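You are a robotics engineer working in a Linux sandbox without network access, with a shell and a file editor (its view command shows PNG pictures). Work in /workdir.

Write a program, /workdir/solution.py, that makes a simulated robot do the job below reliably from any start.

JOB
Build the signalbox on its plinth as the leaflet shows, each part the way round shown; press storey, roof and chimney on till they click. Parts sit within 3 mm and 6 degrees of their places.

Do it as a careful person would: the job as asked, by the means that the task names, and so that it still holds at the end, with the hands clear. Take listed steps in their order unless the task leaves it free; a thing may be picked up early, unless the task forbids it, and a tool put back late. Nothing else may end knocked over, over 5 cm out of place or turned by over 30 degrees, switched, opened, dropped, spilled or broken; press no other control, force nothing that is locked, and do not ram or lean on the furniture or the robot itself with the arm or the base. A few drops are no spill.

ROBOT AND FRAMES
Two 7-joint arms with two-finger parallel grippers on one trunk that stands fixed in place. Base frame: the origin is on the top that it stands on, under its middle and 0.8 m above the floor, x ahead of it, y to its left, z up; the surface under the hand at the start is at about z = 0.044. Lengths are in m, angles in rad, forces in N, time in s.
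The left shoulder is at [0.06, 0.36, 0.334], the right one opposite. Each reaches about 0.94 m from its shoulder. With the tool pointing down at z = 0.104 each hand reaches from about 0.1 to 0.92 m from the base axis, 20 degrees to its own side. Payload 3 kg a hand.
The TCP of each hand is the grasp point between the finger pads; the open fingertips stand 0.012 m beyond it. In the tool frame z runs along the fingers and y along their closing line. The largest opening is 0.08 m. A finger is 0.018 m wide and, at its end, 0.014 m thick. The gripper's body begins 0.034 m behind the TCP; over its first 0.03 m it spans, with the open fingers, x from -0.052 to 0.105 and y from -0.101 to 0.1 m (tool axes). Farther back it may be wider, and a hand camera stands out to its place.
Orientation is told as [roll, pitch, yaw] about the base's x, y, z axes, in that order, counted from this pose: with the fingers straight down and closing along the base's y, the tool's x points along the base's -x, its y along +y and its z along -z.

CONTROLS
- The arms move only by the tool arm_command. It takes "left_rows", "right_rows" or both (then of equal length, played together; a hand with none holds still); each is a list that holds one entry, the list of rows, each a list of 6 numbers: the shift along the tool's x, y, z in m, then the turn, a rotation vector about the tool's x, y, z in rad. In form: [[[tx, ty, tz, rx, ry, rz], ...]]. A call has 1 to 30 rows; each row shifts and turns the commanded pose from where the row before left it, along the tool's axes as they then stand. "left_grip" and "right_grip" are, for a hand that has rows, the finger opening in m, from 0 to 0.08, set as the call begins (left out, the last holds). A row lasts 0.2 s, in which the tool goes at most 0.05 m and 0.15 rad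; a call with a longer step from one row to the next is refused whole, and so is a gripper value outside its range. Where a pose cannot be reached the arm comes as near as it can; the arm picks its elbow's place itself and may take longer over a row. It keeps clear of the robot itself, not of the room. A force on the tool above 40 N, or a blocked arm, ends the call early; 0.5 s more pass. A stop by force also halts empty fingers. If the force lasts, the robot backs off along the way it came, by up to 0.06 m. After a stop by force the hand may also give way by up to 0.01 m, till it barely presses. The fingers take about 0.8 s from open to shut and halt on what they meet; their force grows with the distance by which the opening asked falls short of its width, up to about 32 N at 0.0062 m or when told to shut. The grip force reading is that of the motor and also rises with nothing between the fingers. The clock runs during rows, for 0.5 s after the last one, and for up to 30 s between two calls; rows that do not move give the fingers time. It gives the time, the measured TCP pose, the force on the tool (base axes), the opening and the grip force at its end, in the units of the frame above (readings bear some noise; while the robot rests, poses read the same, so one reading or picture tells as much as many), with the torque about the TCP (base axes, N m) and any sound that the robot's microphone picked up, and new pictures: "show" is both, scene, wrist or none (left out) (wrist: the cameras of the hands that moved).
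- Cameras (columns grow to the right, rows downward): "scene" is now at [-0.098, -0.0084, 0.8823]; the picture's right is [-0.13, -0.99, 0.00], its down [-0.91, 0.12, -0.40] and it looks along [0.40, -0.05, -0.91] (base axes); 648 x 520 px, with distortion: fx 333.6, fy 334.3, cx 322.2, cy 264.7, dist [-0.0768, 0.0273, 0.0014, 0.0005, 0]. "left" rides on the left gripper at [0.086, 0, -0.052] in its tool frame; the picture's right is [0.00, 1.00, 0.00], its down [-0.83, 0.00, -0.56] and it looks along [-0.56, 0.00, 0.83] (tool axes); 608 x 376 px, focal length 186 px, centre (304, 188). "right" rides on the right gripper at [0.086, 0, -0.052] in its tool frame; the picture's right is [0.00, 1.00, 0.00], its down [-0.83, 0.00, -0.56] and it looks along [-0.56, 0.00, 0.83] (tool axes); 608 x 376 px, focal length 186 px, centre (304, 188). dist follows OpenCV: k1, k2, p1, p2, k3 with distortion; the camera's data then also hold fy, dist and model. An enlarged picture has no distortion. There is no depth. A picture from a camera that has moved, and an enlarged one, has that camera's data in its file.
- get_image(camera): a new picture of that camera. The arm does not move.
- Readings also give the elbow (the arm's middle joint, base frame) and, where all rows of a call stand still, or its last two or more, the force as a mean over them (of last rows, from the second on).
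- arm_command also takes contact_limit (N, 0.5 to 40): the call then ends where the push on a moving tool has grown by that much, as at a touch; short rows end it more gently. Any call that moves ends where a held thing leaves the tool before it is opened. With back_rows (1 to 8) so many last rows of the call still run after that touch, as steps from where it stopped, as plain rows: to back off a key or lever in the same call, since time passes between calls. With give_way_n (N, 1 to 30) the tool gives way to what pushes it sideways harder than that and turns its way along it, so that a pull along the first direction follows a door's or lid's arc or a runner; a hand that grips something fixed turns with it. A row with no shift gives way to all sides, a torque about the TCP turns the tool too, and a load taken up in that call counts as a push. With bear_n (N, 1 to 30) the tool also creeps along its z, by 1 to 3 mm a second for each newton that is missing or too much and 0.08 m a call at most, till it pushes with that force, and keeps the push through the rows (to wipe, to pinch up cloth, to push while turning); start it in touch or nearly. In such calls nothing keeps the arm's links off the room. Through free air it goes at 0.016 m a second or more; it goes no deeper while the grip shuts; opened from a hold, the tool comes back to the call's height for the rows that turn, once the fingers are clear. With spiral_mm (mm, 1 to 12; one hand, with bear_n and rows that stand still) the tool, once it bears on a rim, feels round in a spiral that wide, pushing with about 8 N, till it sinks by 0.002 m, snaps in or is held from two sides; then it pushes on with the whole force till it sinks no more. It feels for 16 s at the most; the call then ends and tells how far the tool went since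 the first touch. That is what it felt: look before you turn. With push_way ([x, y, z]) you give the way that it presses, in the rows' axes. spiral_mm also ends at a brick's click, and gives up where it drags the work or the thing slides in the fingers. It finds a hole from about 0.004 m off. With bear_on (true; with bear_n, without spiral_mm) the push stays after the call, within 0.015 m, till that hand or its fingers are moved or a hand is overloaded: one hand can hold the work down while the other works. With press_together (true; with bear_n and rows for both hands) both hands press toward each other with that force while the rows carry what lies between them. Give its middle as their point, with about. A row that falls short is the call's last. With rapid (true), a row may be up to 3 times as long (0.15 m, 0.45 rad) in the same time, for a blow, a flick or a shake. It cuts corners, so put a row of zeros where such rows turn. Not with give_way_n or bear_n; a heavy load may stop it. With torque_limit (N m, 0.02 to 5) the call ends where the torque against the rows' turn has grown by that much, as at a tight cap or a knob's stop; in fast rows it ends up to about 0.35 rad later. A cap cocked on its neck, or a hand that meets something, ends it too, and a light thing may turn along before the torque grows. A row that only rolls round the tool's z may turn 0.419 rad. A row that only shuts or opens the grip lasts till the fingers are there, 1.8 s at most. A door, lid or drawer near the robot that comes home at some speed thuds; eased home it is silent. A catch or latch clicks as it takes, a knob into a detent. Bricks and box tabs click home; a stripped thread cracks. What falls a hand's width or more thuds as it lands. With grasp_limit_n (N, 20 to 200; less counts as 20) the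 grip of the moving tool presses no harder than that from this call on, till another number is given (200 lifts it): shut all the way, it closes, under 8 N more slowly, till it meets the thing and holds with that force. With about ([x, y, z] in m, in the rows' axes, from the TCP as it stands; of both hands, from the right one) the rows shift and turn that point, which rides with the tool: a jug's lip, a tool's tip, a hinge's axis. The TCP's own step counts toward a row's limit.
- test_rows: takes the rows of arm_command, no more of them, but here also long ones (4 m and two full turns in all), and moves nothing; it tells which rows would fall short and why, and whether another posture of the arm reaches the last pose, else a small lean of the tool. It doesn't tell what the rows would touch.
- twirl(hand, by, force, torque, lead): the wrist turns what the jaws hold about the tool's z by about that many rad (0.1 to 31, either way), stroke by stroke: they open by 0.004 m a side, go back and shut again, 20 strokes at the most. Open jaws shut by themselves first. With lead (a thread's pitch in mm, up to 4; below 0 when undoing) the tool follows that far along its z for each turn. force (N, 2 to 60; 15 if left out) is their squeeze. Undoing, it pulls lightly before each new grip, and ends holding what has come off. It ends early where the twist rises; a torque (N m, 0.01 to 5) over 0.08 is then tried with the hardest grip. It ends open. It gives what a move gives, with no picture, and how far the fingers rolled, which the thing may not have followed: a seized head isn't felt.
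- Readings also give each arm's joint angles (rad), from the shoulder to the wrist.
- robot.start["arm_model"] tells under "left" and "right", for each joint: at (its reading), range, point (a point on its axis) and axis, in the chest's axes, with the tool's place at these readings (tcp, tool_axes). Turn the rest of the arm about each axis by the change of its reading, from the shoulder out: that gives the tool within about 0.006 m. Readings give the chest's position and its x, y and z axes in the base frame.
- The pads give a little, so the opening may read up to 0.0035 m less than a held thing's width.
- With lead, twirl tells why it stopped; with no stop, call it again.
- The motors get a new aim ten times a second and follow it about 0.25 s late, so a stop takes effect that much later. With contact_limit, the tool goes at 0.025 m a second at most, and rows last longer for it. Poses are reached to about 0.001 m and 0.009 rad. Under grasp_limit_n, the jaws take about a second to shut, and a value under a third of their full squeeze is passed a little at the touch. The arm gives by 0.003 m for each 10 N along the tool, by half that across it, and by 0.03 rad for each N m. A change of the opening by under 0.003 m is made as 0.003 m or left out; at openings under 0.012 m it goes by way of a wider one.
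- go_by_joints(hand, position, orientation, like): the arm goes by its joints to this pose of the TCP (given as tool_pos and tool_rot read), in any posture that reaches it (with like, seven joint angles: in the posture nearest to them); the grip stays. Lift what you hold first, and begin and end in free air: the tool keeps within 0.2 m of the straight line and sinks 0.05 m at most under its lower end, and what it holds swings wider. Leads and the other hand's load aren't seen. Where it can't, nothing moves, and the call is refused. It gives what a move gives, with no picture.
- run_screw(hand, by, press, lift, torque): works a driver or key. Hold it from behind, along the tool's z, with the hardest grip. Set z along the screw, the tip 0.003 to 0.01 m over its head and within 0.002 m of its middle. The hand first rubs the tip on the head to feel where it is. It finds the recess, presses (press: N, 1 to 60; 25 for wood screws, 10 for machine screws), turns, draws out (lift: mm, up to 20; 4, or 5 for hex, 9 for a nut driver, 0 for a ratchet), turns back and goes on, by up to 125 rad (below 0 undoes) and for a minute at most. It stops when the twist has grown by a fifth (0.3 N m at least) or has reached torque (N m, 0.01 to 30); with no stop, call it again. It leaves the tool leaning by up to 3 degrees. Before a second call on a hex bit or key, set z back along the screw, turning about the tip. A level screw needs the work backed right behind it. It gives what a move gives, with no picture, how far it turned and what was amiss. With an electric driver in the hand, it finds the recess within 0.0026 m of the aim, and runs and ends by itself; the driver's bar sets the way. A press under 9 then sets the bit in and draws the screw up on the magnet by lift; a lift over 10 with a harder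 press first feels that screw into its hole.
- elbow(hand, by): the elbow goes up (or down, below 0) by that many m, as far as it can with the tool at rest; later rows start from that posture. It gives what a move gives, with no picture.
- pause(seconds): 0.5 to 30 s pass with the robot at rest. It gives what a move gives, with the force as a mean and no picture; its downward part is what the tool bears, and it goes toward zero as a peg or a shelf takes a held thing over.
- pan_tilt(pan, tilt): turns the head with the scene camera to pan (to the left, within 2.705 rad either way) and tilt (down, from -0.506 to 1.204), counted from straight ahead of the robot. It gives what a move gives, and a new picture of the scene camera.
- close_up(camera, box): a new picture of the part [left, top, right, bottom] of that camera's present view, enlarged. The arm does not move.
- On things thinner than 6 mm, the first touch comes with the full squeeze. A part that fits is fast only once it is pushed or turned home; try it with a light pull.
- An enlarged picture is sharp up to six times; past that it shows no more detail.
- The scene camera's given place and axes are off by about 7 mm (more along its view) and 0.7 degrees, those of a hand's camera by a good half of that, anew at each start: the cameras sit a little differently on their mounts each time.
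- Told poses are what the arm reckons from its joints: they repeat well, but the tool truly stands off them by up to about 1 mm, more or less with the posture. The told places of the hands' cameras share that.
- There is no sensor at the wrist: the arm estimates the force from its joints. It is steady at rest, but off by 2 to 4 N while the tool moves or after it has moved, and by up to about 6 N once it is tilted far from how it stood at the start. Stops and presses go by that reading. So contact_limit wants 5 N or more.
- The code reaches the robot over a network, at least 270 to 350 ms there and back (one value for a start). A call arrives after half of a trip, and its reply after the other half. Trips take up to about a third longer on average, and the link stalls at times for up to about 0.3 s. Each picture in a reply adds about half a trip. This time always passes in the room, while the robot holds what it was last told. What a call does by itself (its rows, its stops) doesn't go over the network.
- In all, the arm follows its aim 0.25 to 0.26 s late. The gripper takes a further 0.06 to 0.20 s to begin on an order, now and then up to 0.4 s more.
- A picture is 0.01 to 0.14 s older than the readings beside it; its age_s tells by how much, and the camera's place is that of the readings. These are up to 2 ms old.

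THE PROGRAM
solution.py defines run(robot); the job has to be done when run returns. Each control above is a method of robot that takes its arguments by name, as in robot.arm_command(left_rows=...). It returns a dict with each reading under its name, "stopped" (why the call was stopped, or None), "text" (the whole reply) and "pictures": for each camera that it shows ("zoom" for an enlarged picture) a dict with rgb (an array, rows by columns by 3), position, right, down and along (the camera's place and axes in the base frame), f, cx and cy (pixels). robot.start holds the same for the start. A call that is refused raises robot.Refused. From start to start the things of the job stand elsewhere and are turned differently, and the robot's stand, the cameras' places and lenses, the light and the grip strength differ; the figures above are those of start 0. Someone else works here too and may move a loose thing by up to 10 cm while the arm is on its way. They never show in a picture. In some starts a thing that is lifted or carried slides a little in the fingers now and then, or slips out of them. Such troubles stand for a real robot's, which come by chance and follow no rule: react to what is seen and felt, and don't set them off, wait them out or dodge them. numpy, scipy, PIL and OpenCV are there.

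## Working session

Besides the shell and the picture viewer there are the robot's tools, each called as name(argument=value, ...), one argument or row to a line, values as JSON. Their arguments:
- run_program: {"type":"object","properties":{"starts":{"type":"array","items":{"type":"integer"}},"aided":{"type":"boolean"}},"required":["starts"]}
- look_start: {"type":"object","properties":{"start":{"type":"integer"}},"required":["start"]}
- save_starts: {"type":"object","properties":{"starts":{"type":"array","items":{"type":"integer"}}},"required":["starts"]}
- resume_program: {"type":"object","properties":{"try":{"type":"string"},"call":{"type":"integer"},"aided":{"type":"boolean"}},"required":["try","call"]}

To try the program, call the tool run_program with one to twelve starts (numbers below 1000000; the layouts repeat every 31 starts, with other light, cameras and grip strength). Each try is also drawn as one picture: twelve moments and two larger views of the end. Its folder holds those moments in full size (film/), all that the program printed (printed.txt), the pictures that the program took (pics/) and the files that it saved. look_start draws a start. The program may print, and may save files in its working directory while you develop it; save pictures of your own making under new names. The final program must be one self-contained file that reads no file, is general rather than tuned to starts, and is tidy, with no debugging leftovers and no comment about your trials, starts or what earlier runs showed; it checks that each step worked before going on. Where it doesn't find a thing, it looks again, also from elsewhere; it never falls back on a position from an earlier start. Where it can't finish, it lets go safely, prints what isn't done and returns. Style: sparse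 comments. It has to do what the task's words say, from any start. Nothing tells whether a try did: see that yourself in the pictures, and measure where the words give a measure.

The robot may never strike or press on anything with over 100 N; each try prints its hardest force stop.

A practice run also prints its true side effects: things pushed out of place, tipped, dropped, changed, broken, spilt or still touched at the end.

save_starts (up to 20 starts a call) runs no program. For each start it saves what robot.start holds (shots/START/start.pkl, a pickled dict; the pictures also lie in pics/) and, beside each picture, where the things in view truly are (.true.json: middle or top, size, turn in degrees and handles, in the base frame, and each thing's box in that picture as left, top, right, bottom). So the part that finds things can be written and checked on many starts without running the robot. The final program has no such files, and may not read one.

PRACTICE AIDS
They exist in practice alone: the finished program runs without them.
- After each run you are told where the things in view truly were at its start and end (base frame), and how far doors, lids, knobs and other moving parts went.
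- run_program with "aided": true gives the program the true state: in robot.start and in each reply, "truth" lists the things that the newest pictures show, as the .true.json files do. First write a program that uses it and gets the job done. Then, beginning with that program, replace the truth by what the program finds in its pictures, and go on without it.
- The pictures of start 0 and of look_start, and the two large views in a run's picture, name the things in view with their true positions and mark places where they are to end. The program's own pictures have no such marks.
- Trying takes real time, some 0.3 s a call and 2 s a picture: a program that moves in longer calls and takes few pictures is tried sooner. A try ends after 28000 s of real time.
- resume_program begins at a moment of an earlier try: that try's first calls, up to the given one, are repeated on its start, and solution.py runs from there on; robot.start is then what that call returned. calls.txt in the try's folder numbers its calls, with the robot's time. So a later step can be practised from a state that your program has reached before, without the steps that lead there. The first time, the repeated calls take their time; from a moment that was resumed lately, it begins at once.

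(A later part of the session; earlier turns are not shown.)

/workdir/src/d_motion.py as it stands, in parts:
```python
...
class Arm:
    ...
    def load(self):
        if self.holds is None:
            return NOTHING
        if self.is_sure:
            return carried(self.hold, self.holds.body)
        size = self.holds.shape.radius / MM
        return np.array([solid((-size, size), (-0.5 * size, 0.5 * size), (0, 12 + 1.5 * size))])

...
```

```bash
cd /workdir; cat src/g_grasp.py src/h_plan.py
```

```text
# ---------------------------------------------------------------- grasps

PICK_PLAY, SEAT_PLAY = 0.01, 0.006
SKEWS = [(a * DEG, 0, 0) for a in (-15, 15, -30, 30)] + [(0, 0, a * DEG) for a in (-15, 15, -30, 30, -45, 45)]

Grasps = collections.namedtuple('Grasps', 'tool width merit family')


def pad_patches(flat):
    """Places of a finger pad on a face whose points are given in the tool's x and z: TCP, the points touched, depth."""
    low, high = flat[:, 0].min(), flat[:, 0].max()
    middle, spread = (low + high) / 2, (high - low) / 2
    for x in middle + np.linspace(-1, 1, 7 if spread > 0.012 else 5) * max(spread - 0.005, 0.006):
        band = flat[np.abs(flat[:, 0] - x) < 0.009]
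        for depth in np.array([2.5, 4, 5.5, 7, 9, 11.5, 14, 18, 24, 32]) * MM:
            tip = band[:, 1].min() + depth
            patch = band[np.abs(band[:, 1] - tip + 0.01) < 0.01]
            if len(patch) > 5:
                yield np.array([x, tip - 0.012]), patch, depth


def grasps_of(part):
    """Tool poses in the part's frame. Those of one family differ only in place."""
    found, family = [], itertools.count()
    for axis, spans, merit in part.faces:
        spans = np.array(spans) * MM
        ticks = [[span.mean()] if k == axis else np.arange(span[0] + MM / 2, span[1], MM) for k, span in enumerate(spans)]
        face = np.stack(np.meshgrid(*ticks), -1).reshape(-1, 3)
        face = face[point_distance(face, part.body).min(1) < 0]
        width, upright = np.ptp(spans[axis]), pose()
        upright[:3, :3] = np.roll(np.eye(3), axis - 1, axis=0)
        for angle in np.add.outer([0, 90, 180, 270], [-6, 0, 6, 15, 30, 45, 60, 75]).ravel() * DEG:
            turn, kin = upright @ rot_y(angle), (next(family), next(family))
            local = face @ turn[:3, :3]
            for tcp, patch, depth in pad_patches(local[:, ::2]):
                centre = patch.mean(0)
                lever = np.linalg.norm(centre - (part.shape.centre @ turn[:3, :3])[::2])
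                value = (merit * min(1, np.sqrt(patch.var(0).sum()) / 0.006) * min(1, depth / 0.009) ** 0.5
                         / (1 + (lever / 0.05) ** 2) / (1 + ((centre[0] - tcp[0]) / 0.008) ** 2))
                tool = turn @ shift(tcp[0], local[0, 1], tcp[1])
                found += [(tool, width, value, kin[0]), (tool @ np.diag([-1, -1, 1, 1]), width, value, kin[1])]
    grasps = Grasps(*map(np.array, zip(*found)))
    free = (hand_room(grasps.tool, grasps.width + 0.001, part.body, False) > 0) & (hand_room(grasps.tool, None, part.body) > 0.004) & (grasps.merit > 0.1)
    free &= grasps.width < 0.074
    return Grasps(*(field[free] for field in grasps))


def hand_room(tools, openings, boxes, palm=True):
    """The gap between the boxes and the hand at each tool pose; without openings, the fingers are left out."""
    room = np.full(len(tools), 0.012)
    if not len(tools):
        return room
    middle = tools[:, :3, 3].mean(0)
    boxes = boxes[point_distance(middle[None], boxes)[0] < 0.2 + np.linalg.norm(tools[:, :3, 3] - middle, axis=1).max()]
    for opening in [None] if openings is None else np.unique(openings):
        hand = np.vstack([PALM if palm else NOTHING, NOTHING if opening is None else finger_boxes(opening)])
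        which = np.flatnonzero(openings == opening) if opening is not None else np.arange(len(tools))
        for batch in np.array_split(which, 1 + len(which) // 500):
            room[batch] = separation(carried(tools[batch], hand), boxes, 0.012)
    return room


def skewed(part, grasps, skew):
    """The grasps with the hand turned askew and opened wider, so that the part comes round as the fingers shut."""
    tools = grasps.tool @ shift(z=0.005) @ pose(turn=skew) @ shift(z=-0.005)
    angle = np.linalg.norm(skew)
    widths = np.round(grasps.width / np.cos(angle) + 0.018 * np.tan(angle), 3)
    free = (widths < 0.075) & (hand_room(tools, opened(widths, PICK_PLAY), part.body) > 0.0015)
    return Grasps(tools, widths, grasps.merit * free / (1 + grasps.width / 0.02 * angle / 0.3), grasps.family)


def narrowed(grasps):
    """The grasps with the fingers opened less widely."""
    return grasps._replace(width=np.maximum(grasps.width - 0.006, 0.003))


def opened(width, play):
    return np.clip(width + play, 0.013, 0.08) * (width > 0)


def side_by_side(tool, width, tools, widths):
    """How well a hand at each of the tool poses can come and go while another at the tool pose holds the same part."""
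    backs = standing_at(np.outer((0, -0.02, -0.05), UP))
    boxes = carried(tool @ backs, hand_boxes(opened(width, PICK_PLAY))).reshape(-1, 15)
    value = np.clip(10 * np.linalg.norm((tools - tool)[:, :3] @ (0, 0, -0.22, 1), axis=1) - 1.8, 0, 1)
    for back in backs:
        k = np.flatnonzero(value)
        value[k] = np.clip((hand_room(tools[k] @ back, opened(widths[k], PICK_PLAY), boxes) - 0.003) / 0.007, 0, value[k])
    return value


def pushes(tools, opening=0.0):
    """Ways to push with the fingertips, given as their poses in the part's frame."""
    tools = np.array([tool @ shift(z=-0.012) @ rot_z(flip) for tool in tools for flip in (0, np.pi)])
    return Grasps(tools, np.full(len(tools), opening), np.ones(len(tools)), np.arange(len(tools)))


FINGERTIPS = np.array([(x, y, 12) for x in (-9, 9) for y in (-14.5, 14.5)]) * MM
ATTITUDES = np.array([rot_z(way) @ rot_y(lean * DEG) @ rot_z(spin - way) @ DOWN for lean in (0, 20, 40, 55)
                      for way in np.arange(8 if lean else 1) * np.pi / 4 for spin in np.arange(16) * np.pi / 8])


def touches(part, side):
    """Tool poses at which the shut fingertips touch the part where it faces that way: on its top, or low on a side."""
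    points, spot = part.outline(), part.mass_centre()
    tools = rot_z(part.bearing()) @ ATTITUDES
    corners = FINGERTIPS @ tools[:, :3, :3].transpose(0, 2, 1)
    rear = corners @ (side + UP)
    leading = (rear < rear.min(1, keepdims=True) + 0.002)[..., None]
    tools[:, :3, 3] = spot + side * ((points - spot) @ side).max() - (corners * leading).sum(1) / leading.sum(1)
    if side[2] == 0:
        gap_below = np.clip(0.2 * np.ptp(points[:, 2]), 0.0015, 0.003)
        tools[:, 2, 3] = points[:, 2].min() + gap_below - corners[..., 2].min(1)
    room = hand_room(tools, np.zeros(len(tools)), part.boxes())
    tools[:, :3, 3] -= np.outer(np.maximum(room, 0), side)
    return tools[room > -0.003]


def squared(hold, grasp):
    """A part's pose in the hand, once the pads have turned and centred it as the grasp has it."""
    stray = hold @ grasp
    return shift(stray[0, 3], 0, stray[2, 3]) @ rot_y(turn_of(stray)[1]) @ inv(grasp)


SLIPS = np.array([shift(x * MM, 0, z * MM) @ rot_y(a * DEG) for x in range(-10, 11, 2) for z in range(-6, 17, 2)
                  for a in (-45, -38, -31, -25, -20, -15, -11, -7, -3, 0, 3, 7, 11, 15, 20, 25, 31, 38, 45)])
WIDE_SLIPS = np.array([shift(x * MM, 0, z * MM) @ rot_y(a * DEG) for x in range(-24, 25, 3) for z in range(-9, 31, 3) for a in range(-120, 121, 6)])


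# ---------------------------------------------------------------- choosing grasps and places

STANDOFF, DOUBTFUL = 0.11, 0.004
MEETINGS = np.array([shift(x, 0, z) @ rot_z(yaw) @ rot_x(tip) @ rot_y(roll) for x, z in ((0.25, 0.12), (0.26, 0.2), (0.28, 0.3))
                     for yaw in (-0.5, 0, 0.5) for tip in (-0.4, 0, 0.4) for roll in np.arange(12) * np.pi / 6])

SLIDE_STEPS = np.array([shift(0.005, side * MM, lift * MM) @ rot_z(turn * DEG) for side, lift, turn in sorted(
    itertools.product((0, -2.5, 2.5), (0, 1.5), (0, -3, 3, -7, 7)), key=lambda step: np.abs(step) @ (3, 1, 1))])

Pick = collections.namedtuple('Pick', 'arm pose posture approach opening grasp width value', defaults=[1])
Drag = collections.namedtuple('Drag', 'arm posture touch side travel')
Target = collections.namedtuple('Target', 'kind worth pose posture taker', defaults=[None])


class Planner(Bench):
    def fitness(self, part, grasps, T, play, need, enough, arms=None):
        """How well the arms can take the part at T by each grasp, indexed by arm, copy of the pose and grasp."""
        tools = (part.copies(T)[:, None] @ grasps.tool).reshape(-1, 4, 4)
        openings, merit = np.tile(opened(grasps.width, play), part.turns), np.tile(grasps.merit, part.turns)
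        family = (grasps.family + 1000 * np.arange(part.turns)[:, None]).ravel()
        lean = np.arccos(np.clip(-tools[:, 2, 2], -1, 1))
        value = (lean < 100 * DEG) * (merit > 0) / (1 + (lean / 1.1) ** 2)
        for boxes, scale in ((self.ground(), 2.5), (self.things(part), 1)):
            k = np.flatnonzero(value)
            value[k] *= np.clip((scale * hand_room(tools[k], openings[k], boxes) - need) / (enough - need), 0, 1) ** 0.7
        order = np.argsort(value * merit)
        leaders = {family[k]: k for k in order[value[order] > 0]}
        table = np.zeros((2, family.max() + 1))
        for row, arm in zip(table, self.arms):
            if arm in (arms or self.arms):
                row[list(leaders)] = arm.reach(tools[list(leaders.values())], self.scene(part), True)[1]
        return (np.clip(table[:, family], 0, 0.6) / 0.6 * value).reshape(2, part.turns, -1)

    def seat_of(self, part):
        return self.plinth.pose @ part.seat

    def seatings(self, part, grasps, arms=None):
        """Poses at which the part may be let go, over its seat or out of the way, each with the fitness of the grasps there."""
        if part.aside:
            return [(T, self.fitness(part, grasps, T, SEAT_PLAY, 0.001, 0.007, arms)) for T in self.stage_poses(part)]
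        heights = (0, 0.006, 0.009, 0.012, 0.015) if part.depth > 0.03 else (0,)
        poses = [raised(self.plinth.pose @ part.set_down, height) for height in heights]
        return [(T, self.fitness(part, grasps, T, SEAT_PLAY, 0.0006, 0.003, arms) * (0.5 - 10 * height if height else 1))
                for T, height in zip(poses, heights)]

    def free_spot(self, part):
        """The place on the board with most room around it that both arms reach."""
        points = apply(self.plinth.pose, lattice((-0.12, 0.25), (-0.16, -0.09), 0.01) + (0, 0, -0.01))
        room = point_distance(points + (0, 0, 0.02), self.things(part)).min(1)
        return points[np.argmax(np.minimum(room, part.shape.radius + 0.07) - 0.05 * np.abs(points[:, 1]))]

    def stage_poses(self, part):
        """Poses in which the part may be put on the board to be gripped anew."""
        lying = max(UPRIGHT + TOPPLED, key=lambda rest: rest[2, :3] @ part.pose[2, :3])
        rests = [rest for rest in UPRIGHT + TOPPLED if (rest is lying or rest is UPRIGHT[0]) and is_steady(part.shape, rest)]
        spot, things = shift(*self.free_spot(part)), self.things(part)
        poses = [spot @ rot_z(yaw) @ resting(part.shape, rest) for rest in rests
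                 for yaw in np.arange(0, 2 * np.pi / (part.turns if rest is UPRIGHT[0] else 1), np.pi / 4)]
        return [T for T in poses if separation(carried(T[None], part.body), things)[0] > 0.008
                and not any(np.abs(part.copies(T) - former).max((1, 2)).min() < 0.15 and gap(T, former)[0] < 0.04 for former in part.stays)]

    def entry(self, part, tool):
        """The pose from which the hand goes straight in to the tool pose."""
        backs = np.array([tool @ shift(z=-back) for back in np.arange(0.025, 0.1, 0.005)])
        return backs[np.argmax(np.minimum(separation(carried(backs, hand_boxes(0)), part.boxes()), 0.012))]

    def overhead(self, part, T):
        """How far the part has to rise from T to be clear of what is around it."""
        lifts = np.arange(0.02, 0.12, 0.005)
        room = separation(carried(standing_at(np.outer(lifts, UP)) @ T, part.body), self.scene(part))
        return lifts[np.argmax(np.minimum(room, 0.018) - 0.14 * lifts)]

    def way_in(self, arm, part, T, grasp, opening, lift):
        """Postures before and above the part at T, if the hand can go straight from one by the grasp to the other."""
        tool, scene = T @ grasp, self.scene(part)
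        ends = [self.entry(part.at(T), tool), raised(tool, lift)]
        passed = np.array([blend(tool, end, s) for end in ends for s in (0.15, 0.3, 0.6, 1)])
        room = hand_room(passed, np.full(len(passed), opening), scene)
        return arm.reach_around(tool, ends, scene) if room.min() > 0.0005 and room[3] > 0.003 else None

    def set_down(self, arm, part, grasp, width, stages):
        """The best target among its seat and the stages for a part that is held by the grasp."""
        grasps, side = Grasps(grasp[None], np.array([width]), np.ones(1), np.zeros(1, int)), self.arms.index(arm)
        options = [('seat', T, value) for T, value in self.seatings(part, grasps, [arm])]
        options += [('stage', T, part.patience * worth * self.fitness(part, grasps, T, SEAT_PLAY, 0.001, 0.007, [arm])) for T, worth in stages]
        ranked = [(value[side, k, 0] * part.trust(kind, twin) / (1 + 0.1 * gap(twin, part.pose)[1]), kind, twin)
                  for kind, T, value in options for k, twin in enumerate(part.copies(T))]
        best = Target(None, 0, None, None)
        for value, kind, T in sorted(ranked, key=lambda option: -option[0])[:12]:
            postures = value > 1.5 * best.worth and self.way_in(arm, part, T, grasp, opened(width, SEAT_PLAY), self.overhead(part, T))
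            if postures and value * arm.nearness(postures[1]) > best.worth:
                best = Target(kind, value * arm.nearness(postures[1]), T, postures[1])
        return best

    def meeting(self, arm, part, grasp, width):
        """The best target in the air at which the other hand takes the part over, by a grasp that suits its seat."""
        other, grasps = arm.other, part.grasps
        value = part.seat_value[self.arms.index(other)] * grasps.merit
        value[value > 0] *= side_by_side(grasp, width, grasps.tool[value > 0], grasps.width[value > 0])
        for k in distinct(part.shape, grasps.tool, value, 4, 0.015):
            found = (value[k] > 0 and self.set_down(other, part, grasps.tool[k], grasps.width[k], []).kind
                     and self.meet(arm, part, grasp, grasps.tool[k]))
            if found:
                T, mine, theirs = found
                taker = Pick(other, T, theirs, grasps.tool[k], opened(grasps.width[k], PICK_PLAY), grasps.tool[k], grasps.width[k])
                return Target('meeting', 0.4 * value[k] * arm.nearness(mine) * part.trust('meeting', T), T, mine, taker)
        return Target(None, 0, None, None)

    def meet(self, arm, part, grasp, taken):
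        """A pose of the part in the air, the holder's posture there and the taker's just short of it."""
        across = (taken - grasp)[:3, 2] * (1 if arm is self.left else -1)
        turn = Rotation.align_vectors([(0, 1, 0)], [unit(across)])[0].as_rotvec()
        poses, scene = MEETINGS @ pose(turn=turn) @ shift(*-part.shape.centre), self.scene(part)
        for tool in (grasp, taken, grasp @ shift(z=-STANDOFF), taken @ shift(z=-STANDOFF)):
            poses = poses[((poses @ tool)[:, 2, 2] < 0.3) & (separation(carried(poses @ tool, hand_boxes(0.08)), scene) > 0.025)]
        (mine, ease), (_, their_ease) = arm.reach(poses @ grasp, scene, True), arm.other.reach(poses @ taken, scene, True)
        merit = np.clip(np.minimum(ease, their_ease), 0, 0.6) * arm.nearness(mine) / (0.2 + poses[:, 2, 3])
        merit *= [part.trust('meeting', T) for T in poses]
        for T in poses[np.argsort(-merit)[:min(12, np.count_nonzero(merit))]]:
            mine = arm.reach_around(T @ grasp, [T @ grasp, T @ grasp @ shift(z=-STANDOFF)], scene)
            theirs = mine and arm.other.reach_around(T @ taken, [T @ taken @ shift(z=-STANDOFF)], scene)
            if theirs:
                with arm.imagined(mine[0]):
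                    if arm.other.link_margins(theirs[0], scene).min() > 0:
                        return T, mine[0], theirs[0]
        return None

    def destination(self, arm, part, grasp, width):
        """Where a part that is held by the grasp had best go next."""
        best = self.set_down(arm, part, grasp, width, part.stages or [])
        if part.stages is not None and best.worth < 0.25 * part.best:
            best = max(best, self.meeting(arm, part, grasp, width), key=lambda target: target.worth)
        return best

    def appraise(self, part):
        part.grasps, part.stages = grasps_of(part), None
        part.seat_value = np.zeros((2, len(part.grasps.tool)))
        for _, value in self.seatings(part, part.grasps):
            part.seat_value = np.maximum(part.seat_value, value.max(1))
        part.best = (part.seat_value * part.grasps.merit).max()

    def detour_value(self, part, ways):
        """The worth of each grasp for passing the part to the other hand, or for putting it down once or twice first."""
        grasps, value = part.grasps, np.zeros_like(part.seat_value)
        stages = [(T, self.fitness(part, grasps, T, PICK_PLAY, 0.002, 0.007).max(1)) for T in self.stage_poses(part)]
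        had = sum([fitness.max(1) for _, fitness in ways] + [fitness for _, fitness in stages], value) > 0
        for side, worth in enumerate(part.seat_value[::-1] * grasps.merit):
            for k in distinct(part.shape, grasps.tool, worth, 16, 0.015):
                gains = had[side] & (value[side] < 0.3 * worth[k])
                both = side_by_side(grasps.tool[k], grasps.width[k], grasps.tool[gains], grasps.width[gains])
                value[side, gains] = np.maximum(value[side, gains], 0.4 * worth[k] * both)
        for _ in range(2):
            onward = np.maximum(part.seat_value, value) * grasps.merit
            part.stages = [(T, (fitness * onward).max()) for T, fitness in stages]
            value = np.max([value] + [part.patience * worth * fitness for (_, worth), (_, fitness) in zip(part.stages, stages)], axis=0)
        return np.maximum(part.seat_value, value)

    def choose_grasp(self, part):
        """A way to pick the part up: for its seat if that can be, else to grip it anew, at need with the hand askew."""
        def with_fitness(way, factor=1.0, need=0.0015):
            return way, factor * self.fitness(part, way, part.pose, PICK_PLAY, need, 0.006) * way.merit

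        part.stays = part.stays[-3:] + [part.pose]
        self.appraise(part)
        ways = [with_fitness(part.grasps)]
        choice = (self.best_way(part, ways, part.seat_value, 0.15 * part.best)
                  or self.best_way(part, ways, self.detour_value(part, ways), 0.012 * part.best))
        if choice is None:
            askew = [skewed(part, part.grasps, skew) for skew in SKEWS]
            ways += [with_fitness(way, 0.5) for way in askew]
            ways += [with_fitness(way, 0.1, -0.001) for way in [narrowed(part.grasps)] + askew]
            choice = self.best_way(part, ways, self.detour_value(part, ways), 0)
        return choice

    def best_way(self, part, ways, onward, least):
        grasps, value = part.grasps, np.array([fitness for _, fitness in ways]) * onward[:, None]
        for arm, tool in part.misses:
            tools = part.copies(part.pose)[:, None] @ grasps.tool
            alike = (tools[..., :3, :3] * tool[:3, :3]).sum((2, 3)) > 2.6
            value[:, self.arms.index(arm)] *= np.where(alike, 0.3, 0.7)
        choice, most = None, 0
        for _ in range(40):
            best = way, side, turn, k = np.unravel_index(value.argmax(), value.shape)
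            if value[best] <= max(least, 1.8 * most):
                break
            arm, T, approach = self.arms[side], part.copies(part.pose)[turn], ways[way][0]
            opening = opened(approach.width[k], PICK_PLAY)
            postures = self.way_in(arm, part, T, approach.tool[k], opening, self.overhead(part, T))
            if postures:
                with arm.imagined(postures[1]):
                    target = self.destination(arm, part.at(T), grasps.tool[k], grasps.width[k])
                    worth = value[best] / onward[side, k] * target.worth
                if worth > most:
                    choice, most = Pick(arm, T, postures[0], approach.tool[k], opening, grasps.tool[k], grasps.width[k], value[best]), worth
                    self.note('grasp', arm.name, value[best], 'way', way, 'merit', grasps.merit[k], 'onward', onward[side, k], target.kind, grasps.tool[k] @ DOWN)
            value[way, side, turn, grasps.family == grasps.family[k]] *= 0.7
            value[best] = 0
        return choice

    def sliding(self, part, angle):
        """Poses, 5 mm apart, through which the part goes when it is slid that way, giving way to what it brushes."""
        scene, board = self.scene(part), self.ground()[1:] + np.r_[np.zeros(14), 1]
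        brink = point_distance(part.mass_centre()[None], board)[0, 0]
        while True:
            frame = shift(*part.mass_centre()) @ rot_z(angle)
            trials = frame @ SLIDE_STEPS @ inv(frame) @ part.pose
            clear = separation(carried(trials, part.body), scene, 0.002) > -0.001
            part = part.at(trials[clear.argmax()])
            if not clear.any() or brink < 0 and point_distance(part.mass_centre()[None], board)[0, 0] > max(brink, -0.008) + 0.001:
                return
            yield part

    def slides(self, part):
        """Ways that the part can be slid over the ground, each with its promise for a grasp there."""
        onward = self.detour_value(part, []) / (part.best + 0.01)
        ways = [(part.grasps, 1)] + [(skewed(part, part.grasps, (0, 0, angle * DEG)), 0.5) for angle in (-35, 35)]
        things, outward = self.things(part), unit(self.free_spot(part) - part.middle())
        for angle in part.bearing() + np.arange(16) * np.pi / 8:
            for k, moved in zip(range(1, 21), self.sliding(part, angle)):
                if k in (2, 6, 12, 20):
                    travel = 0.005 * k * rot_z(angle)[:3, 0]
                    grip = max(factor * (self.fitness(part, way, moved.pose, PICK_PLAY, 0.002, 0.009) * way.merit * onward[:, None]).max()
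                               for way, factor in ways)
                    room = separation(moved.boxes()[None], things)[0]
                    brushing = 1 + 20 * np.linalg.norm(moved.middle() - part.middle() - travel) + gap(moved.pose, part.pose)[1]
                    novelty = 0.2 ** sum(np.linalg.norm(moved.middle() - former) < 0.007 for former in part.visited)
                    yield novelty * (np.sqrt(grip) + 0.3 * travel @ outward + 0.02) * (0.02 + room) / (0.15 + 0.005 * k) / brushing, travel

    def choose_drag(self, part, least):
        """A way to slide the part with the fingertips to where it is easier to take, if there is one."""
        def room_at(tools):
            shut = np.zeros(len(tools))
            return np.minimum(hand_room(tools, shut, self.things(part)), 5 * hand_room(tools, shut, self.ground()))

        sides = [UP] + [rot_z(part.bearing() + k * np.pi / 2)[:3, 0] for k in range(4)]
        scene, points, contacts = self.scene(part), part.outline(), []
        for side in sides:
            tools = touches(part, side)
            room = np.min([room_at(shift(*0.005 * side) @ tools @ shift(z=-back)) for back in (0, 0.02, 0.04)], axis=0)
            tools, room = tools[room > 0.001], room[room > 0.001]
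            flush = 0.7 if side is UP else np.abs(side @ tools[:, :3, :3]).max(1) ** 2
            for arm in self.arms:
                ease = np.clip(arm.reach(tools, scene, True)[1] / 0.6, 0, 1)
                contacts.append((arm, side, tools, ease * np.minimum(room / 0.006, 1) * flush * tools[:, 2, 2] ** 2))
        choice, most = None, least
        for promise, travel in sorted(self.slides(part), key=lambda slide: -slide[0]):
            way = unit(travel)
            stays_up = ((points - part.mass_centre()) @ way).max() > 0.6 * np.ptp(points[:, 2])
            for arm, side, tools, value in contacts:
                worth = promise * value * (stays_up if side is UP else (side @ way < -0.9) * (side @ way) ** 4)
                for k in np.argsort(-worth)[:12]:
                    track = standing_at(np.outer((0.25, 0.5, 0.75, 1), travel)) @ tools[k]
                    if worth[k] > most and room_at(track).min() > 0.001:
                        postures = arm.reach_around(tools[k], [shift(*0.005 * side) @ tools[k] @ shift(z=-0.04), track[-1]], scene)
                        if postures:
                            choice, most = Drag(arm, postures[0], tools[k], side, travel), worth[k]
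                            self.note('drag', arm.name, promise, most, side, travel / MM, tools[k] @ DOWN)
        return choice

    def obstacle(self, part):
        """A loose part without which this one could be taken, if there is one."""
        for other in self.neighbours(part)[:3]:
            if self.stage_poses(other) and other.tries < 3:
                T, other.pose = other.pose, None
                choice = self.choose_grasp(part)
                other.pose = T
                if choice and choice.value > 2 * DOUBTFUL:
                    return other
        return None
```

```bash
cd /workdir; cat src/i_build.py; echo -----; cat devtail.py body_main.py build_dev.sh
```

```text
# ---------------------------------------------------------------- building

SNUG = np.array([2.5 * MM, 1.8 * MM, 3 * DEG])
TIME_ALLOWED = 4000


class Builder(Planner):
    def pick(self, part, choice):
        arm, part.pose = choice.arm, choice.pose
        part.misses.append((arm, part.pose @ choice.grasp))
        self.park(arm.other)
        arm.grip(choice.opening)
        self.go(arm, choice.posture)
        view = self.snap(arm, part.outline(), 0.015).behind(self.things(part))
        found = fit(part.shape, part.pose, [view], (3, 2, 1.5, 1, 0.6, 0.5), (part.pose, within(1, 0.5)))
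        self.note('before grasp', found.share, found.seen, offset(part.pose, found.pose) / np.repeat([MM, DEG], 3))
        if found.share < 0.5 and found.seen > 20:
            part.misses.pop()
            raise Trouble('the %s is no longer where it was' % part.name)
        part.pose = found.pose
        self.close_on(part, choice)
        part.misses.pop()
        return arm

    def close_on(self, part, choice):
        """From the posture before the part, go in and shut the fingers on it."""
        arm, _, _, approach, opening, grasp, width, _ = choice
        start, goal = arm.aim, part.pose @ approach
        arm.move(self.entry(part, goal), goal, step=0.0045, contact_limit=9)
        if not arm.is_at(goal, 0.003):
            arm.move(start)
            raise Trouble('the fingers met something on the way to the %s' % part.name)
        arm.grip(0)
        self.note('gripped', arm.width / MM, width / MM, arm.force)
        if not max(width - 0.0045, 0.0006) < arm.width < max(width + 0.0015, opening - PICK_PLAY + 0.0015):
            arm.grip(opening)
            arm.move(start)
            raise Trouble('the fingers did not close on the %s' % part.name)
        arm.hold = squared(inv(arm.tool) @ goal @ inv(grasp), grasp)
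        arm.holds, arm.held_width, arm.span, arm.is_sure = part, arm.width, width, True
        arm.other.holds, part.setbacks = None, []

    def lift(self, arm):
        part = arm.holds
        if separation(part.boxes()[None], self.scene(part))[0] < 0.004:
            height = self.overhead(part, part.pose)
            arm.move(raised(arm.aim, 0.012), step=0.004) or arm.move(raised(arm.aim, height - 0.012), step=0.012)

    def steady(self, view, base, part):
        """The view, shifted so that the base stands in it just where it is taken to be."""
        found = fit(base.shape, base.pose, [view.behind(self.things(base))], (2.5, 1.5, 1, 0.6, 0.5), (base.pose, within(1.2, 0.2)))
        self.note('steady', view.arm.name, found.share, found.seen, offset(base.pose, found.pose) / np.repeat([MM, DEG], 3))
        view.drift = base.pose @ inv(found.pose) if found.share > 0.45 else np.eye(4)
        return view.behind(self.things(part))

    def post(self, arm, part, T):
        """Bring the other hand's camera to where it shows the part best when that is at T."""
        blockers = np.vstack([self.things(part), carried(T @ inv(part.pose), arm.bulk()[:len(PALM) + 6]) if arm.holds else NOTHING])
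        if self.move_to_see(arm.other, part.at(T), (0.3, 0.38), (40, 52, 62, 72), blockers, [arm.eye()] + self.posts):
            self.posts.append(arm.other.eye())

    def watch(self, arm, part):
        """Pictures of the part and its base from the working hand and from the other, if that is posted."""
        base = self.named[part.base]
        points = np.vstack([part.outline(), base.outline()])
        return [self.steady(self.snap(hand, points), base, part) for hand in [arm] + [arm.other] * bool(self.posts)]

    def gauge(self, arm, views):
        """Measure how the part sits in the hand; gives the pose at which the pictures show it."""
        part, tool = arm.holds, views[0].drift @ arm.tool
        spread = np.kron(np.eye(2), tool[:3, :3])
        firmness = spread @ within((3, 0.5, 3), (0.25, 4, 0.25)) @ spread.T
        fits = []

        def consider(T, bonus=0.0):
            found = fit(part.shape, T, views, (2.5, 1.5, 1, 0.6, 0.5), (T, firmness))
            fits.append((agreement(part.shape, found, views) + bonus, found))
            return max(fits, key=lambda pair: pair[0])[1]

        consider(tool @ arm.hold, 0.15 / len(views) ** 1.5)
        for slips in (SLIPS, WIDE_SLIPS):
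            guesses = tool @ slips @ arm.hold
            for T in guesses[np.argsort(-likeness(part.shape, guesses, views, 0.002, 200))[:3]]:
                found = consider(T)
            if found.share > 0.65:
                break
        if part.dropped and part.turns == 1 and len(views) > 1:
            lead = max(merit for merit, _ in fits) - agreement(part.shape, found, views)
            for T in part.lookalikes(found.pose):
                found = consider(T, lead - 0.03)
        self.note('gauge', found.share, found.seen, offset(arm.hold, inv(tool) @ found.pose) / np.repeat([MM, DEG], 3), np.array([f[0] for f in fits]))
        if found.share < 0.55:
            if len(views) > 1 and found.seen > 100:
                arm.is_sure = False
                raise Shifted('the %s hangs askew in the fingers' % part.name)
            return tool @ arm.hold
        turned = part.name == 'storey' and way_round(found.pose, views) < -0.9
        part.name == 'storey' and self.note('way round', way_round(found.pose, views))
        arm.hold = inv(tool) @ found.pose @ rot_z(np.pi * turned)
        part.pose = arm.tool @ arm.hold
        return tool @ arm.hold

    def own_view(self, arm):
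        return self.snap(arm, arm.holds.outline(), 0.02).behind(self.things(arm.holds))

    def deliver(self, arm):
        """Take the part that the arm holds one step on: to its seat, to the other hand or onto the board."""
        part = arm.holds
        self.lift(arm)
        target = self.destination(arm, part, inv(arm.hold), arm.span)
        if part.stages is None and (part.setbacks or not target.kind):
            self.detour_value(part, [])
            target = self.destination(arm, part, inv(arm.hold), arm.span)
        self.note('deliver', target.kind, target.worth, target.kind and inv(self.plinth.pose) @ target.pose)
        if not target.kind or len(part.setbacks) > 3:
            return self.put_down(arm)
        part.setbacks.append((target.kind, target.pose))
        self.park(arm.other)
        self.go(arm, target.posture)
        self.posts = []
        if target.kind == 'meeting':
            return self.hand_over(arm, target.taker)
        if target.kind == 'seat' and not part.aside:
            self.seat(arm, target.pose)
            self.release(arm, target.pose)
            self.finish(arm, part)
        else:
            self.stage(arm, target.pose)
            self.release(arm, target.pose)
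            part.patience *= 0.7

    def tool_for(self, arm, T):
        """The tool pose that puts the held part at T."""
        goal = T @ inv(arm.hold)
        if gap(goal, arm.tool)[1] > 0.25 or hand_room(goal[None], opened(np.array([arm.span]), SEAT_PLAY), self.scene(arm.holds))[0] < -0.001:
            raise Shifted('the %s has slid in the fingers' % arm.holds.name)
        return goal

    def stage(self, arm, T):
        self.gauge(arm, [self.own_view(arm)])
        goal = self.tool_for(arm, T)
        arm.move(raised(goal, 0.004), step=0.005, contact_limit=9) or arm.move(raised(goal, -0.001), step=0.001, contact_limit=5)

    def hand_over(self, arm, taker):
        part = arm.holds
        taker.arm.grip(taker.opening)
        self.go(taker.arm, taker.posture)
        self.gauge(arm, [self.own_view(arm), self.snap(taker.arm, part.outline(), 0.02).behind(self.things(part))])
        if gap(part.pose, taker.pose)[1] > 0.6 or not side_by_side(inv(arm.hold), arm.span, taker.grasp[None], np.array([taker.width]))[0]:
            raise Shifted('the %s has slid in the fingers' % part.name)
        self.close_on(part, taker)
        arm.grip(opened(arm.span, PICK_PLAY))
        arm.move(arm.aim @ shift(z=-0.03), step=0.008) or arm.move(arm.aim @ shift(z=0.03 - STANDOFF))

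    def put_down(self, arm):
        """Lower what the hand holds onto a free place on the board till it touches, and let go."""
        part = arm.holds
        self.lift(arm)
        hang = -apply(DOWN @ arm.hold, part.shape.corners)[:, 2].min() if arm.is_sure else part.shape.radius
        above, below = max(hang, 0.012) + (0.04 if arm.is_sure else 0.03 + 0.6 * hang), max(hang, 0.016)
        goals = np.array([shift(*self.free_spot(part)) @ rot_z(yaw) @ DOWN for yaw in np.arange(12) * np.pi / 6])
        q, ease = arm.reach(raised(goals, above), self.scene(part), True)
        room = hand_room(raised(goals, below), np.full(len(goals), 0.08), self.things(part))
        best = np.argmax(np.clip(ease, 0, 0.6) * (0.001 + np.maximum(room, 0)) * arm.nearness(q))
        self.park(arm.other)
        self.go(arm, q[best])
        if not arm.move(raised(goals[best], below + 0.01), step=0.004, contact_limit=6):
            arm.move(raised(goals[best], below - 0.003), step=0.002, contact_limit=5)
        self.release(arm, arm.tool @ arm.hold)
        part.dropped = self.shaken = True

    def release(self, arm, T):
        part, arm.holds = arm.holds, None
        part.pose, part.aside = arm.tool @ arm.hold, False
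        arm.grip(opened(arm.span, SEAT_PLAY) if arm.is_sure else opened(arm.span, 0.03))
        back = self.entry(part, arm.aim) if arm.is_sure else raised(arm.aim, 0.06)
        part.pose = T
        arm.move(back, step=0.008)

    def drag(self, part, choice):
        arm, posture, touch, side, travel = choice
        part.visited += [part.middle(), part.middle() + travel]
        self.park(arm.other)
        arm.grip(0)
        self.go(arm, posture)
        if not arm.move(shift(*0.005 * side) @ touch, step=0.005, contact_limit=8):
            if side is UP:
                arm.move(raised(touch, -0.005), step=0.0015, contact_limit=5)
                arm.move(arm.aim, arm.aim, shift(*travel) @ arm.aim, step=0.0035, bear_n=6, push_way=(-arm.aim[2, :3]).tolist())
                arm.aim = arm.tool.copy()
            else:
                arm.move(touch, shift(*travel) @ touch, step=0.004, contact_limit=10)
            part.pose, part.dropped = shift(*(arm.tool - touch)[:2, 3]) @ part.pose, True
        arm.move(shift(*0.005 * side) @ arm.aim, shift(*0.005 * side) @ arm.aim @ shift(z=-0.04), step=0.006)

    def seat(self, arm, T):
        part = arm.holds
        rim = part.depth - (T[2, 3] - (self.plinth.pose @ part.set_down)[2, 3])
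        ready = raised(T, rim + 0.007)
        for attempt in range(3):
            self.post(arm, part, ready)
            for look in range(3):
                before = arm.hold
                views = self.watch(arm, part)
                hold = inv(arm.tool) @ self.gauge(arm, views)
                if gap(before, arm.hold)[1] > 5 * DEG:
                    self.post(arm, part, part.pose)
                    arm.hold = before
                    hold = inv(arm.tool) @ self.gauge(arm, views + self.watch(arm, part)[1:])
                self.tool_for(arm, T)
                if look and gap(before, arm.hold)[0] < 0.0015 and gap(before, arm.hold)[1] < 1.2 * DEG:
                    break
                self.note('lower', arm.move(ready @ inv(hold), step=0.005, contact_limit=10))
            if self.insert(arm, T @ inv(hold), rim):
                return
            arm.move(raised(arm.tool, max(ready[2, 3] - (arm.tool @ hold)[2, 3], 0.005)), step=0.004)
        raise Trouble('the %s does not go into its place' % part.name)

    def insert(self, arm, goal, rim):
        """Lower the hand to the goal, feeling for the way in where the part lands on the rim."""
        def height():
            self.note('  at', offset(goal, arm.tool) / np.repeat([MM, DEG], 3), arm.force)
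            return arm.tool[2, 3] - goal[2, 3]

        part, clicks = arm.holds, self.clicks
        if arm.move(raised(goal, rim + 0.002), step=0.003, contact_limit=12):
            return False
        stopped = arm.move(raised(goal, max(rim - 0.005, -0.001)), step=0.001, contact_limit=7)
        if part.clicks:
            arm.bear(24, -UP, 8)
            if self.clicks == clicks and height() > 0.0012:
                arm.move(raised(goal, rim + 0.002), step=0.002)
                arm.bear(26, -UP, spiral_mm=3)
            part.clicked = self.clicks > clicks
            return height() < 0.0012 or part.clicked
        if stopped and height() > rim - 0.0015:
            arm.bear(10, -UP, spiral_mm=3)
            if height() > rim - 0.002:
                return False
            goal = shift(*(arm.tool - goal)[:2, 3]) @ goal
        if height() > 0.006:
            arm.move(raised(goal, 0.003), step=0.003, contact_limit=10)
        arm.bear(7, -UP)
        return height() < max(0.0018, rim - 0.015)

    def push(self, part, T, ways, travel, force):
        """Push with the fingertips on the part till it stands at T; it begins that far short of it."""
        value = self.fitness(part, ways, T, 0, 0.0005, 0.006) / [[[1 + 0.1 * np.abs(arm.q - PARKED).sum() ** -0.5]] for arm in self.arms]
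        for side, turn, k in zip(*np.unravel_index(np.argsort(-value, axis=None)[:8], value.shape)):
            arm, goal = self.arms[side], part.copies(T)[turn] @ ways.tool[k]
            short = shift(*(0.004 * unit(travel) + travel))
            postures = value[side, turn, k] > 0 and self.way_in(arm, part, short @ part.copies(T)[turn], ways.tool[k], ways.width[k], 0)
            if postures:
                break
        else:
            raise Trouble('no hand can push on the %s' % part.name)
        self.park(arm.other)
        self.posts = []
        arm.grip(ways.width[k])
        self.go(arm, postures[0])
        start = arm.aim
        arm.move(short @ goal, step=0.005, contact_limit=9) or arm.move(goal, step=0.0015, contact_limit=8)
        self.note('  pushed', offset(goal, arm.tool) / np.repeat([MM, DEG], 3), arm.force)
        arm.bear(force, -travel, 8)
        self.note('  bore', offset(goal, arm.tool) / np.repeat([MM, DEG], 3), arm.force)
        arm.move(arm.aim @ shift(z=-0.012), start, step=0.008)
        return arm

    def press(self, part, height):
        ways = pushes([shift(*part.top) @ rot_z(yaw) @ DOWN for yaw in ([0] if part.name == 'storey' else np.arange(4) * np.pi / 4)],
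                      0.046 if part.name == 'storey' else 0)
        clicks = self.clicks
        arm = self.push(part, self.seat_of(part), ways, height * UP, 30 if part.clicks else 8)
        part.clicked |= self.clicks > clicks
        return arm

    def slide_in(self, stairs):
        ways = pushes([shift(0.005, -0.0283 + 0.00519 * k, 0.0136 + 0.0072 * k) @ rot_z(yaw * DEG) @ rot_x((54 + lean) * DEG)
                       @ shift(z=0.009 * np.sin(lean * DEG)) @ DOWN @ rot_z(roll * DEG)
                       for k in (1, 2) for yaw in (-8, 0) for lean in (6, 12) for roll in (75, 90, 105)])
        arm = self.push(stairs, raised(self.seat_of(stairs), 0.003), ways, -STAIRS_SLIDE * self.plinth.pose[:3, 1], 6)
        stairs.pose = self.seat_of(stairs)
        return arm

    def seat_near(self, part):
        return min(part.copies(self.seat_of(part)), key=lambda twin: gap(twin, part.pose)[1])

    def misfit(self, part):
        """How far the part is from its seat: sideways, upward and in its turn."""
        centre = shift(*part.shape.centre)
        error = offset(self.seat_near(part) @ centre, part.pose @ centre)
        return np.array([np.linalg.norm(error[:2]), error[2], np.linalg.norm(error[3:] * (1, 1, part.turns <= 4))])

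    def inspect(self, arm, part):
        """Measure where the part stands in or over its seat."""
        seat = self.seat_near(part)
        if not self.posts:
            self.post(arm, part, seat)
        views = self.watch(arm, part)
        way, reach = (-self.plinth.pose[:3, 1], STAIRS_SLIDE) if part.name == 'stairs' else (UP, part.depth)
        short = standing_at(np.outer(np.arange(0.002, reach + MM, 0.002), way)) @ seat
        guesses = [seat, part.pose, *short[np.argsort(-likeness(part.shape, short, views, 0.0015, 300))[:4]]]
        fits = [fit(part.shape, T, views, prior=(T, within(0.7, 1))) for T in guesses]
        merits = [agreement(part.shape, found, views) for found in fits]
        found = fits[np.argmax(merits) if max(merits) > merits[0] + 0.02 else 0]
        part.pose = found.pose
        self.note('misfit', found.share, found.seen, self.misfit(part) / (MM, MM, DEG), np.array(merits))
        if found.share < 0.5 and not part.clicked:
            raise Trouble('the %s is not seen in its place' % part.name)

    def finish(self, arm, part):
        """Bring a part that has been let go at its seat right home."""
        if part.name == 'stairs' and self.misfit(part)[0] > SNUG[0]:
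            arm = self.slide_in(part)
        for attempt in range(3):
            self.inspect(arm, part)
            error = self.misfit(part)
            if part.clicked or (error < SNUG).all() and (attempt == 2 or not part.clicks):
                part.pose, part.fitted = self.seat_of(part), True
                return
            if attempt < 2 and error[0] < SNUG[0]:
                arm = self.press(part, max(error[1], 0) + 0.002)
            elif attempt < 2 and part.name == 'stairs' and abs(apply(inv(self.seat_of(part)), part.pose[:3, 3])[0]) < 0.003:
                arm = self.slide_in(part)
            else:
                break
        raise Trouble('the %s does not sit right' % part.name)

    def holder(self):
        return next((arm for arm in self.arms if arm.holds), None)

    def advance(self, part):
        """One attempt to bring the part, or else what a hand still holds, a step on."""
        arm = self.holder()
        if arm and not arm.is_sure:
            return self.put_down(arm)
        if arm:
            self.gauge(arm, [self.own_view(arm)])
            return self.deliver(arm)
        self.locate(part)
        if part.tries > 1 and (self.misfit(part) < SNUG).all():
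            self.posts = []
            return self.finish(self.nearest_arm(part), part)
        self.review(part)
        choice = self.choose_grasp(part)
        if choice is None or choice.value < DOUBTFUL:
            obstacle = None if part.aside else self.obstacle(part)
            if obstacle:
                obstacle.aside, obstacle.tries = True, obstacle.tries + 1
                return self.advance(obstacle)
            drag = (choice is None or part.tries % 3) and self.choose_drag(part, 0.002 if choice else 0)
            if drag:
                return self.drag(part, drag)
            choice = choice and self.choose_grasp(part)
        if choice is None:
            raise Trouble('the %s lies where no hand can take it' % part.name)
        return self.deliver(self.pick(part, choice))

    def next_part(self):
        """The first part that isn't in place. After a fall, what fell is sought, and what stands loosely on the floor is checked again."""
        storey = self.named['storey']
        if self.shaken and not self.holder():
            self.shaken = False
            for part in self.parts:
                if part.pose is None:
                    with contextlib.suppress(Trouble):
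                        self.locate(part)
            if storey.pose is None or self.misfit(storey)[0] > 0.05:
                self.named['heater'].fitted = self.named['lever frame'].fitted = False
        return next((part for part in self.parts if not part.fitted), None)

    def build(self):
        for _ in range(2):
            with contextlib.suppress(Trouble):
                self.survey()
                break
        else:
            self.survey()
        for part in iter(self.next_part, None):
            part.tries, part.aside = part.tries + 1, False
            if part.tries > 25 or self.clock > TIME_ALLOWED:
                raise Trouble('the %s would not go into its place' % part.name)
            try:
                self.advance(part)
            except Shifted as trouble:
                self.note('TROUBLE', trouble)
                del part.setbacks[-1:]
            except Trouble as trouble:
                self.note('TROUBLE', trouble)

    def withdraw(self):
        """Put down whatever is still held, and take both hands away from the work."""
        for _ in range(3):
            with contextlib.suppress(Trouble):
                if self.holder():
                    self.put_down(self.holder())
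            for arm in self.arms:
                with contextlib.suppress(Trouble):
                    if not arm.holds:
                        self.park(arm)


def run(robot):
    builder = Builder(robot)
    try:
        builder.build()
    except Trouble as trouble:
        print('Stopped, since %s.' % trouble)
    finally:
        builder.withdraw()
    missing = [part.name for part in builder.parts if not part.fitted]
    print('Not in place: %s.' % ', '.join(missing) if missing else 'The signalbox is built.')
-----


import pickle, time, traceback, warnings
warnings.simplefilter('ignore')
NAMES = {'plinth': 'stone plinth', 'floor': 'plank floor', 'heater': 'black model heater', 'storey': 'glazed storey', 'roof': 'slate roof', 'chimney': 'brick chimney', 'stairs': 'green staircase'}
np.set_printoptions(suppress=True, linewidth=200)
def desc(T): return '%s %s' % (np.round(T[:3, 3] * 1e3, 1), np.round(Rotation.from_matrix(T[:3, :3]).as_euler('xyz', True), 1))
class Dev(BASE):
    def __init__(s, robot):
        s.cpu = 0; s.last = ''; s.spans = []; s.log = []; s.moves = []; s.truth = {}; s.tag = ''; s.t = 0; s.n = 0; s.out = open('notes.txt', 'w', buffering=1); s.raw = open('raw.txt', 'w', buffering=1); s.brief = []
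        super().__init__(robot); s.take(robot.start)
    def take(s, r):
        for t in r.get('truth') or []:
            if 'size' in t: s.truth[t['name']] = t
    def call(s, c, **a):
        if c == 'go_by_joints':
            h = getattr(s, a['hand']); s.moves.append([a['hand'], h.q, np.array(a['like']), h.other.q, h.width, False])
        cpu = time.process_time() - s.cpu
        try: r = super().call(c, **a)
        except Declined as e:
            if c == 'go_by_joints': s.moves[-1][-1] = True
            else: s.note('REFUSED', c, str(e)[:150])
            raise
        except Trouble as e:
            s.n += 1; s.note('in', c, [desc(x.tool) for x in s.arms]); raise
        s.cpu = time.process_time()
        if c == 'go_by_joints': s.spans.append((a['hand'], s.moves[-1][1], s.moves[-1][2], h.q, bool(h.holds), r['time_s'] - s.t - cpu, s.n, s.last))
        s.last = c
        s.take(r); s.t = r.get('time_s', s.t); s.n += 1
        if c != 'close_up': print('##', s.n, c, {k: (len(v[0]) if 'rows' in k else v) for k, v in a.items() if k not in ('like', 'orientation')}, '\n', r['text'], file=s.raw)
        extra = [l for l in r['text'].split('\n') if l.strip() and not l.strip().startswith(('left_', 'right_', 'left joints', 'right joints', 'chest', 'head', 'time_s', 'stopped', 'truth', 'stops so far', 'hardest press'))] if c != 'close_up' else []
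        if r['stopped'] or extra: s.note('stop', str(r['stopped']).split(';')[0][-60:], extra or '')
        if c == 'close_up': s.pic = r['pictures']['zoom']
        return r
    def snap(s, arm, points, *a, **k):
        v = super().snap(arm, points, *a, **k); v.id = len(s.log)
        s.log.append(dict(tag=s.tag, cam=arm.name, pic=s.pic, hands=v.hands, mount=arm.mount_error.copy(), white=arm.white, TL=s.left.tool, TR=s.right.tool, wl=s.left.width, wr=s.right.width,
                          truth=dict(s.truth), t=s.t, n=s.n, racks=s.racks, holds={a.name: (a.holds.name, a.hold) for a in s.arms if a.holds}, poses={n: (p.pose, p.fitted) for n, p in s.named.items()}))
        return v
    def word(s, x):
        if isinstance(x, Part):
            t = s.truth.get(NAMES.get(x.name, x.name))
            return '%s %s' % (x.name, desc(x.pose)) + (' off truth %s' % np.round((x.middle() - t['centre']) * 1e3, 1) if t else '')
        return desc(x) if getattr(x, 'shape', 0) == (4, 4) else np.round(x, 2) if isinstance(x, (float, np.floating, np.ndarray)) else x
    def note(s, *w):
        print('[%d %.0fs p%d]' % (s.n, s.t, len(s.log)), *map(s.word, w), file=s.out)
        if w[0] == 'TROUBLE' and len(s.brief) < 3 and 'test' not in str(w[1]): s.brief.append(1); print('%.0fs' % s.t, w[1])
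    def advance(s, part):
        if s.tag != part.name: s.tag = part.name; s.note('=====', part.name)
        return super().advance(part)
    def save(s): pickle.dump(s.log, open('log.pkl', 'wb')); pickle.dump(s.moves, open('moves.pkl', 'wb')); pickle.dump(s.spans, open('spans.pkl', 'wb'))
def run(robot):
    import resource
    d = Dev(robot)
    try:
        d.build()
    except Trouble as e:
        print('GAVE UP', e)
    except Exception:
        print(traceback.format_exc()[-500:])
    finally:
        try: d.withdraw()
        finally: print('%.0fs cpu %.0f mem %d fitted' % (d.t, time.process_time(), resource.getrusage(0).ru_maxrss / 1e3), sum(p.fitted for p in d.parts)); d.save()
cd /workdir; (cat src/[a-h]_*.py; sed '/^def run(robot)/,$d' src/i_build.py; echo "BASE = Builder"; cat devtail.py body.py) > solution.py; python3 -c "import ast;ast.parse(open('solution.py').read())"
```

```bash
cd /workdir; grep -n -B3 -A3 leant runs/033_start264/notes.txt | cut -c1-220; echo; grep -n -B6 -A4 strays runs/033_start274/notes.txt | cut -c1-220; echo; python3 - <<'E'
import pickle,glob,numpy as np
for r in sorted(glob.glob('runs/033_*')):
    S=pickle.load(open(r+'/spans.pkl','rb'))
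    res=[]
    for h,q0,like,qe,hold,dur,n,last in S:
        m=np.abs(qe-q0).max(); ex=dur-(1.1+1.28*m)
        res.append((ex,n,h,round(m,2),hold,round(dur,2),round(np.abs(qe-like).max(),2),last))
    res.sort(reverse=True)
    print(r,len(S),np.round(np.percentile([x[0] for x in res],[5,50,95]),2))
    for x in res[:4]: print('   ',np.round(x[0],2),x[1:])
E
```

```text
219-[559 1099s p119] grasp right 0.04 way 0 merit 0.24 onward 0.2 stage [-9.5  0.  19.8] [ 90.   0. -90.]
220-[559 1099s p119] grasp right 0.04 way 0 merit 0.24 onward 0.2 stage [ 9.5 -0.  19.8] [90.  0. 90.]
221-[565 1136s p120] before grasp 0.93 196 [-0.32 -0.16  0.37  0.02 -0.19 -0.05]
222:[566 1139s p120] stop None ['the right forearm leant on something, up to 9 N']
223-[567 1141s p120] gripped 38.7 39.7 [-0.5 -0.7 -0.5]
224-[569 1143s p120] deliver meeting 0.09 [  92.7 -151.3  260.9] [ 17.5 -37.3 -33.7]
225-[584 1169s p122] gauge 0.86 274 [-0.74  0.3   0.26  0.72  1.36 -0.18] [0.91 0.86 0.85 0.86]

234-[502 987s p123] examine stairs 0.71 [0.77 0.81] [0.27 0.35]
235-[502 987s p123] found stairs [179.9 123.8   9.9] [ 143.8  -89.8 -117.1] [0.57 0.41]
236-[502 987s p123] grasp right 0.14 way 0 merit 0.68 onward 0.21 meeting [13.5 17.4 32. ] [-90.   0. -90.]
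237-[518 1025s p124] before grasp 0.85 385 [ 0.28 -1.18  0.54 -0.55  0.06  0.08]
238-[520 1029s p124] gripped 62.9 64.0 [1.  0.5 0.4]
239-[522 1032s p124] deliver meeting 0.11 [  99.3 -161.9  254.3] [-27.6 -40.2   6.4]
240:[548 1078s p124] TROUBLE the left arm strays from its way
241-[549 1078s p125] gauge 0.96 355 [ 0.24  0.41 -0.15 -0.11  0.26  0.16] [1.01 0.86 0.86 0.86]
242-[549 1078s p125] deliver meeting 0.11 [  90.9 -178.3  283.1] [-105.8  -35.1   30.6]
243-[562 1101s p127] gauge 0.83 868 [ 1.23 -0.76 -0.85 -0.05  0.5   0.15] [0.76 0.71 0.71 0.71]
244-[564 1110s p127] gripped 21.9 22.0 [-1.2  0.5  1.4]

runs/033_start251 246 [-0.14  0.02  0.86]
    3.51 (399, 'right', np.float64(0.63), False, 5.41, np.float64(0.01), 'close_up')
    2.02 (329, 'left', np.float64(1.63), False, 5.21, np.float64(0.02), 'close_up')
    1.81 (162, 'left', np.float64(0.44), False, 3.47, np.float64(0.05), 'close_up')
    1.59 (246, 'right', np.float64(0.71), False, 3.59, np.float64(0.0), 'close_up')
runs/033_start256 338 [-0.09  0.04  0.72]
    2.88 (465, 'right', np.float64(0.61), False, 4.76, np.float64(0.01), 'close_up')
    2.54 (227, 'left', np.float64(0.78), False, 4.63, np.float64(0.01), 'close_up')
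    1.92 (219, 'right', np.float64(0.7), False, 3.92, np.float64(0.01), 'close_up')
    1.91 (280, 'right', np.float64(0.84), False, 4.08, np.float64(0.04), 'close_up')
runs/033_start263 468 [-0.11  0.01  0.77]
    2.2 (230, 'left', np.float64(0.77), False, 4.29, np.float64(0.04), 'close_up')
    2.03 (128, 'right', np.float64(0.81), False, 4.17, np.float64(0.05), 'close_up')
    1.93 (180, 'left', np.float64(0.71), False, 3.93, np.float64(0.0), 'close_up')
    1.81 (330, 'right', np.float64(0.69), False, 3.79, np.float64(0.06), 'close_up')
runs/033_start264 329 [-0.08  0.08  0.89]
    2.85 (208, 'right', np.float64(0.42), False, 4.49, np.float64(0.03), 'close_up')
    2.59 (512, 'right', np.float64(0.48), False, 4.3, np.float64(0.04), 'close_up')
    1.98 (237, 'right', np.float64(0.3), False, 3.47, np.float64(0.01), 'close_up')
    1.96 (315, 'right', np.float64(0.28), False, 3.41, np.float64(0.01), 'close_up')
runs/033_start269 316 [-0.03  0.11  1.32]
    2.89 (454, 'left', np.float64(1.7), False, 6.17, np.float64(0.01), 'close_up')
    2.53 (395, 'left', np.float64(1.57), False, 5.64, np.float64(0.03), 'close_up')
    2.44 (237, 'left', np.float64(0.23), False, 3.83, np.float64(0.01), 'close_up')
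    2.36 (264, 'left', np.float64(0.23), False, 3.75, np.float64(0.01), 'close_up')
runs/033_start274 277 [-0.11  0.03  1.09]
    2.47 (352, 'right', np.float64(0.44), False, 4.13, np.float64(0.01), 'close_up')
    2.45 (319, 'left', np.float64(0.79), False, 4.55, np.float64(0.0), 'close_up')
    2.14 (119, 'right', np.float64(0.81), False, 4.27, np.float64(0.05), 'close_up')
    1.83 (245, 'right', np.float64(0.78), False, 3.93, np.float64(0.01), 'close_up')
```

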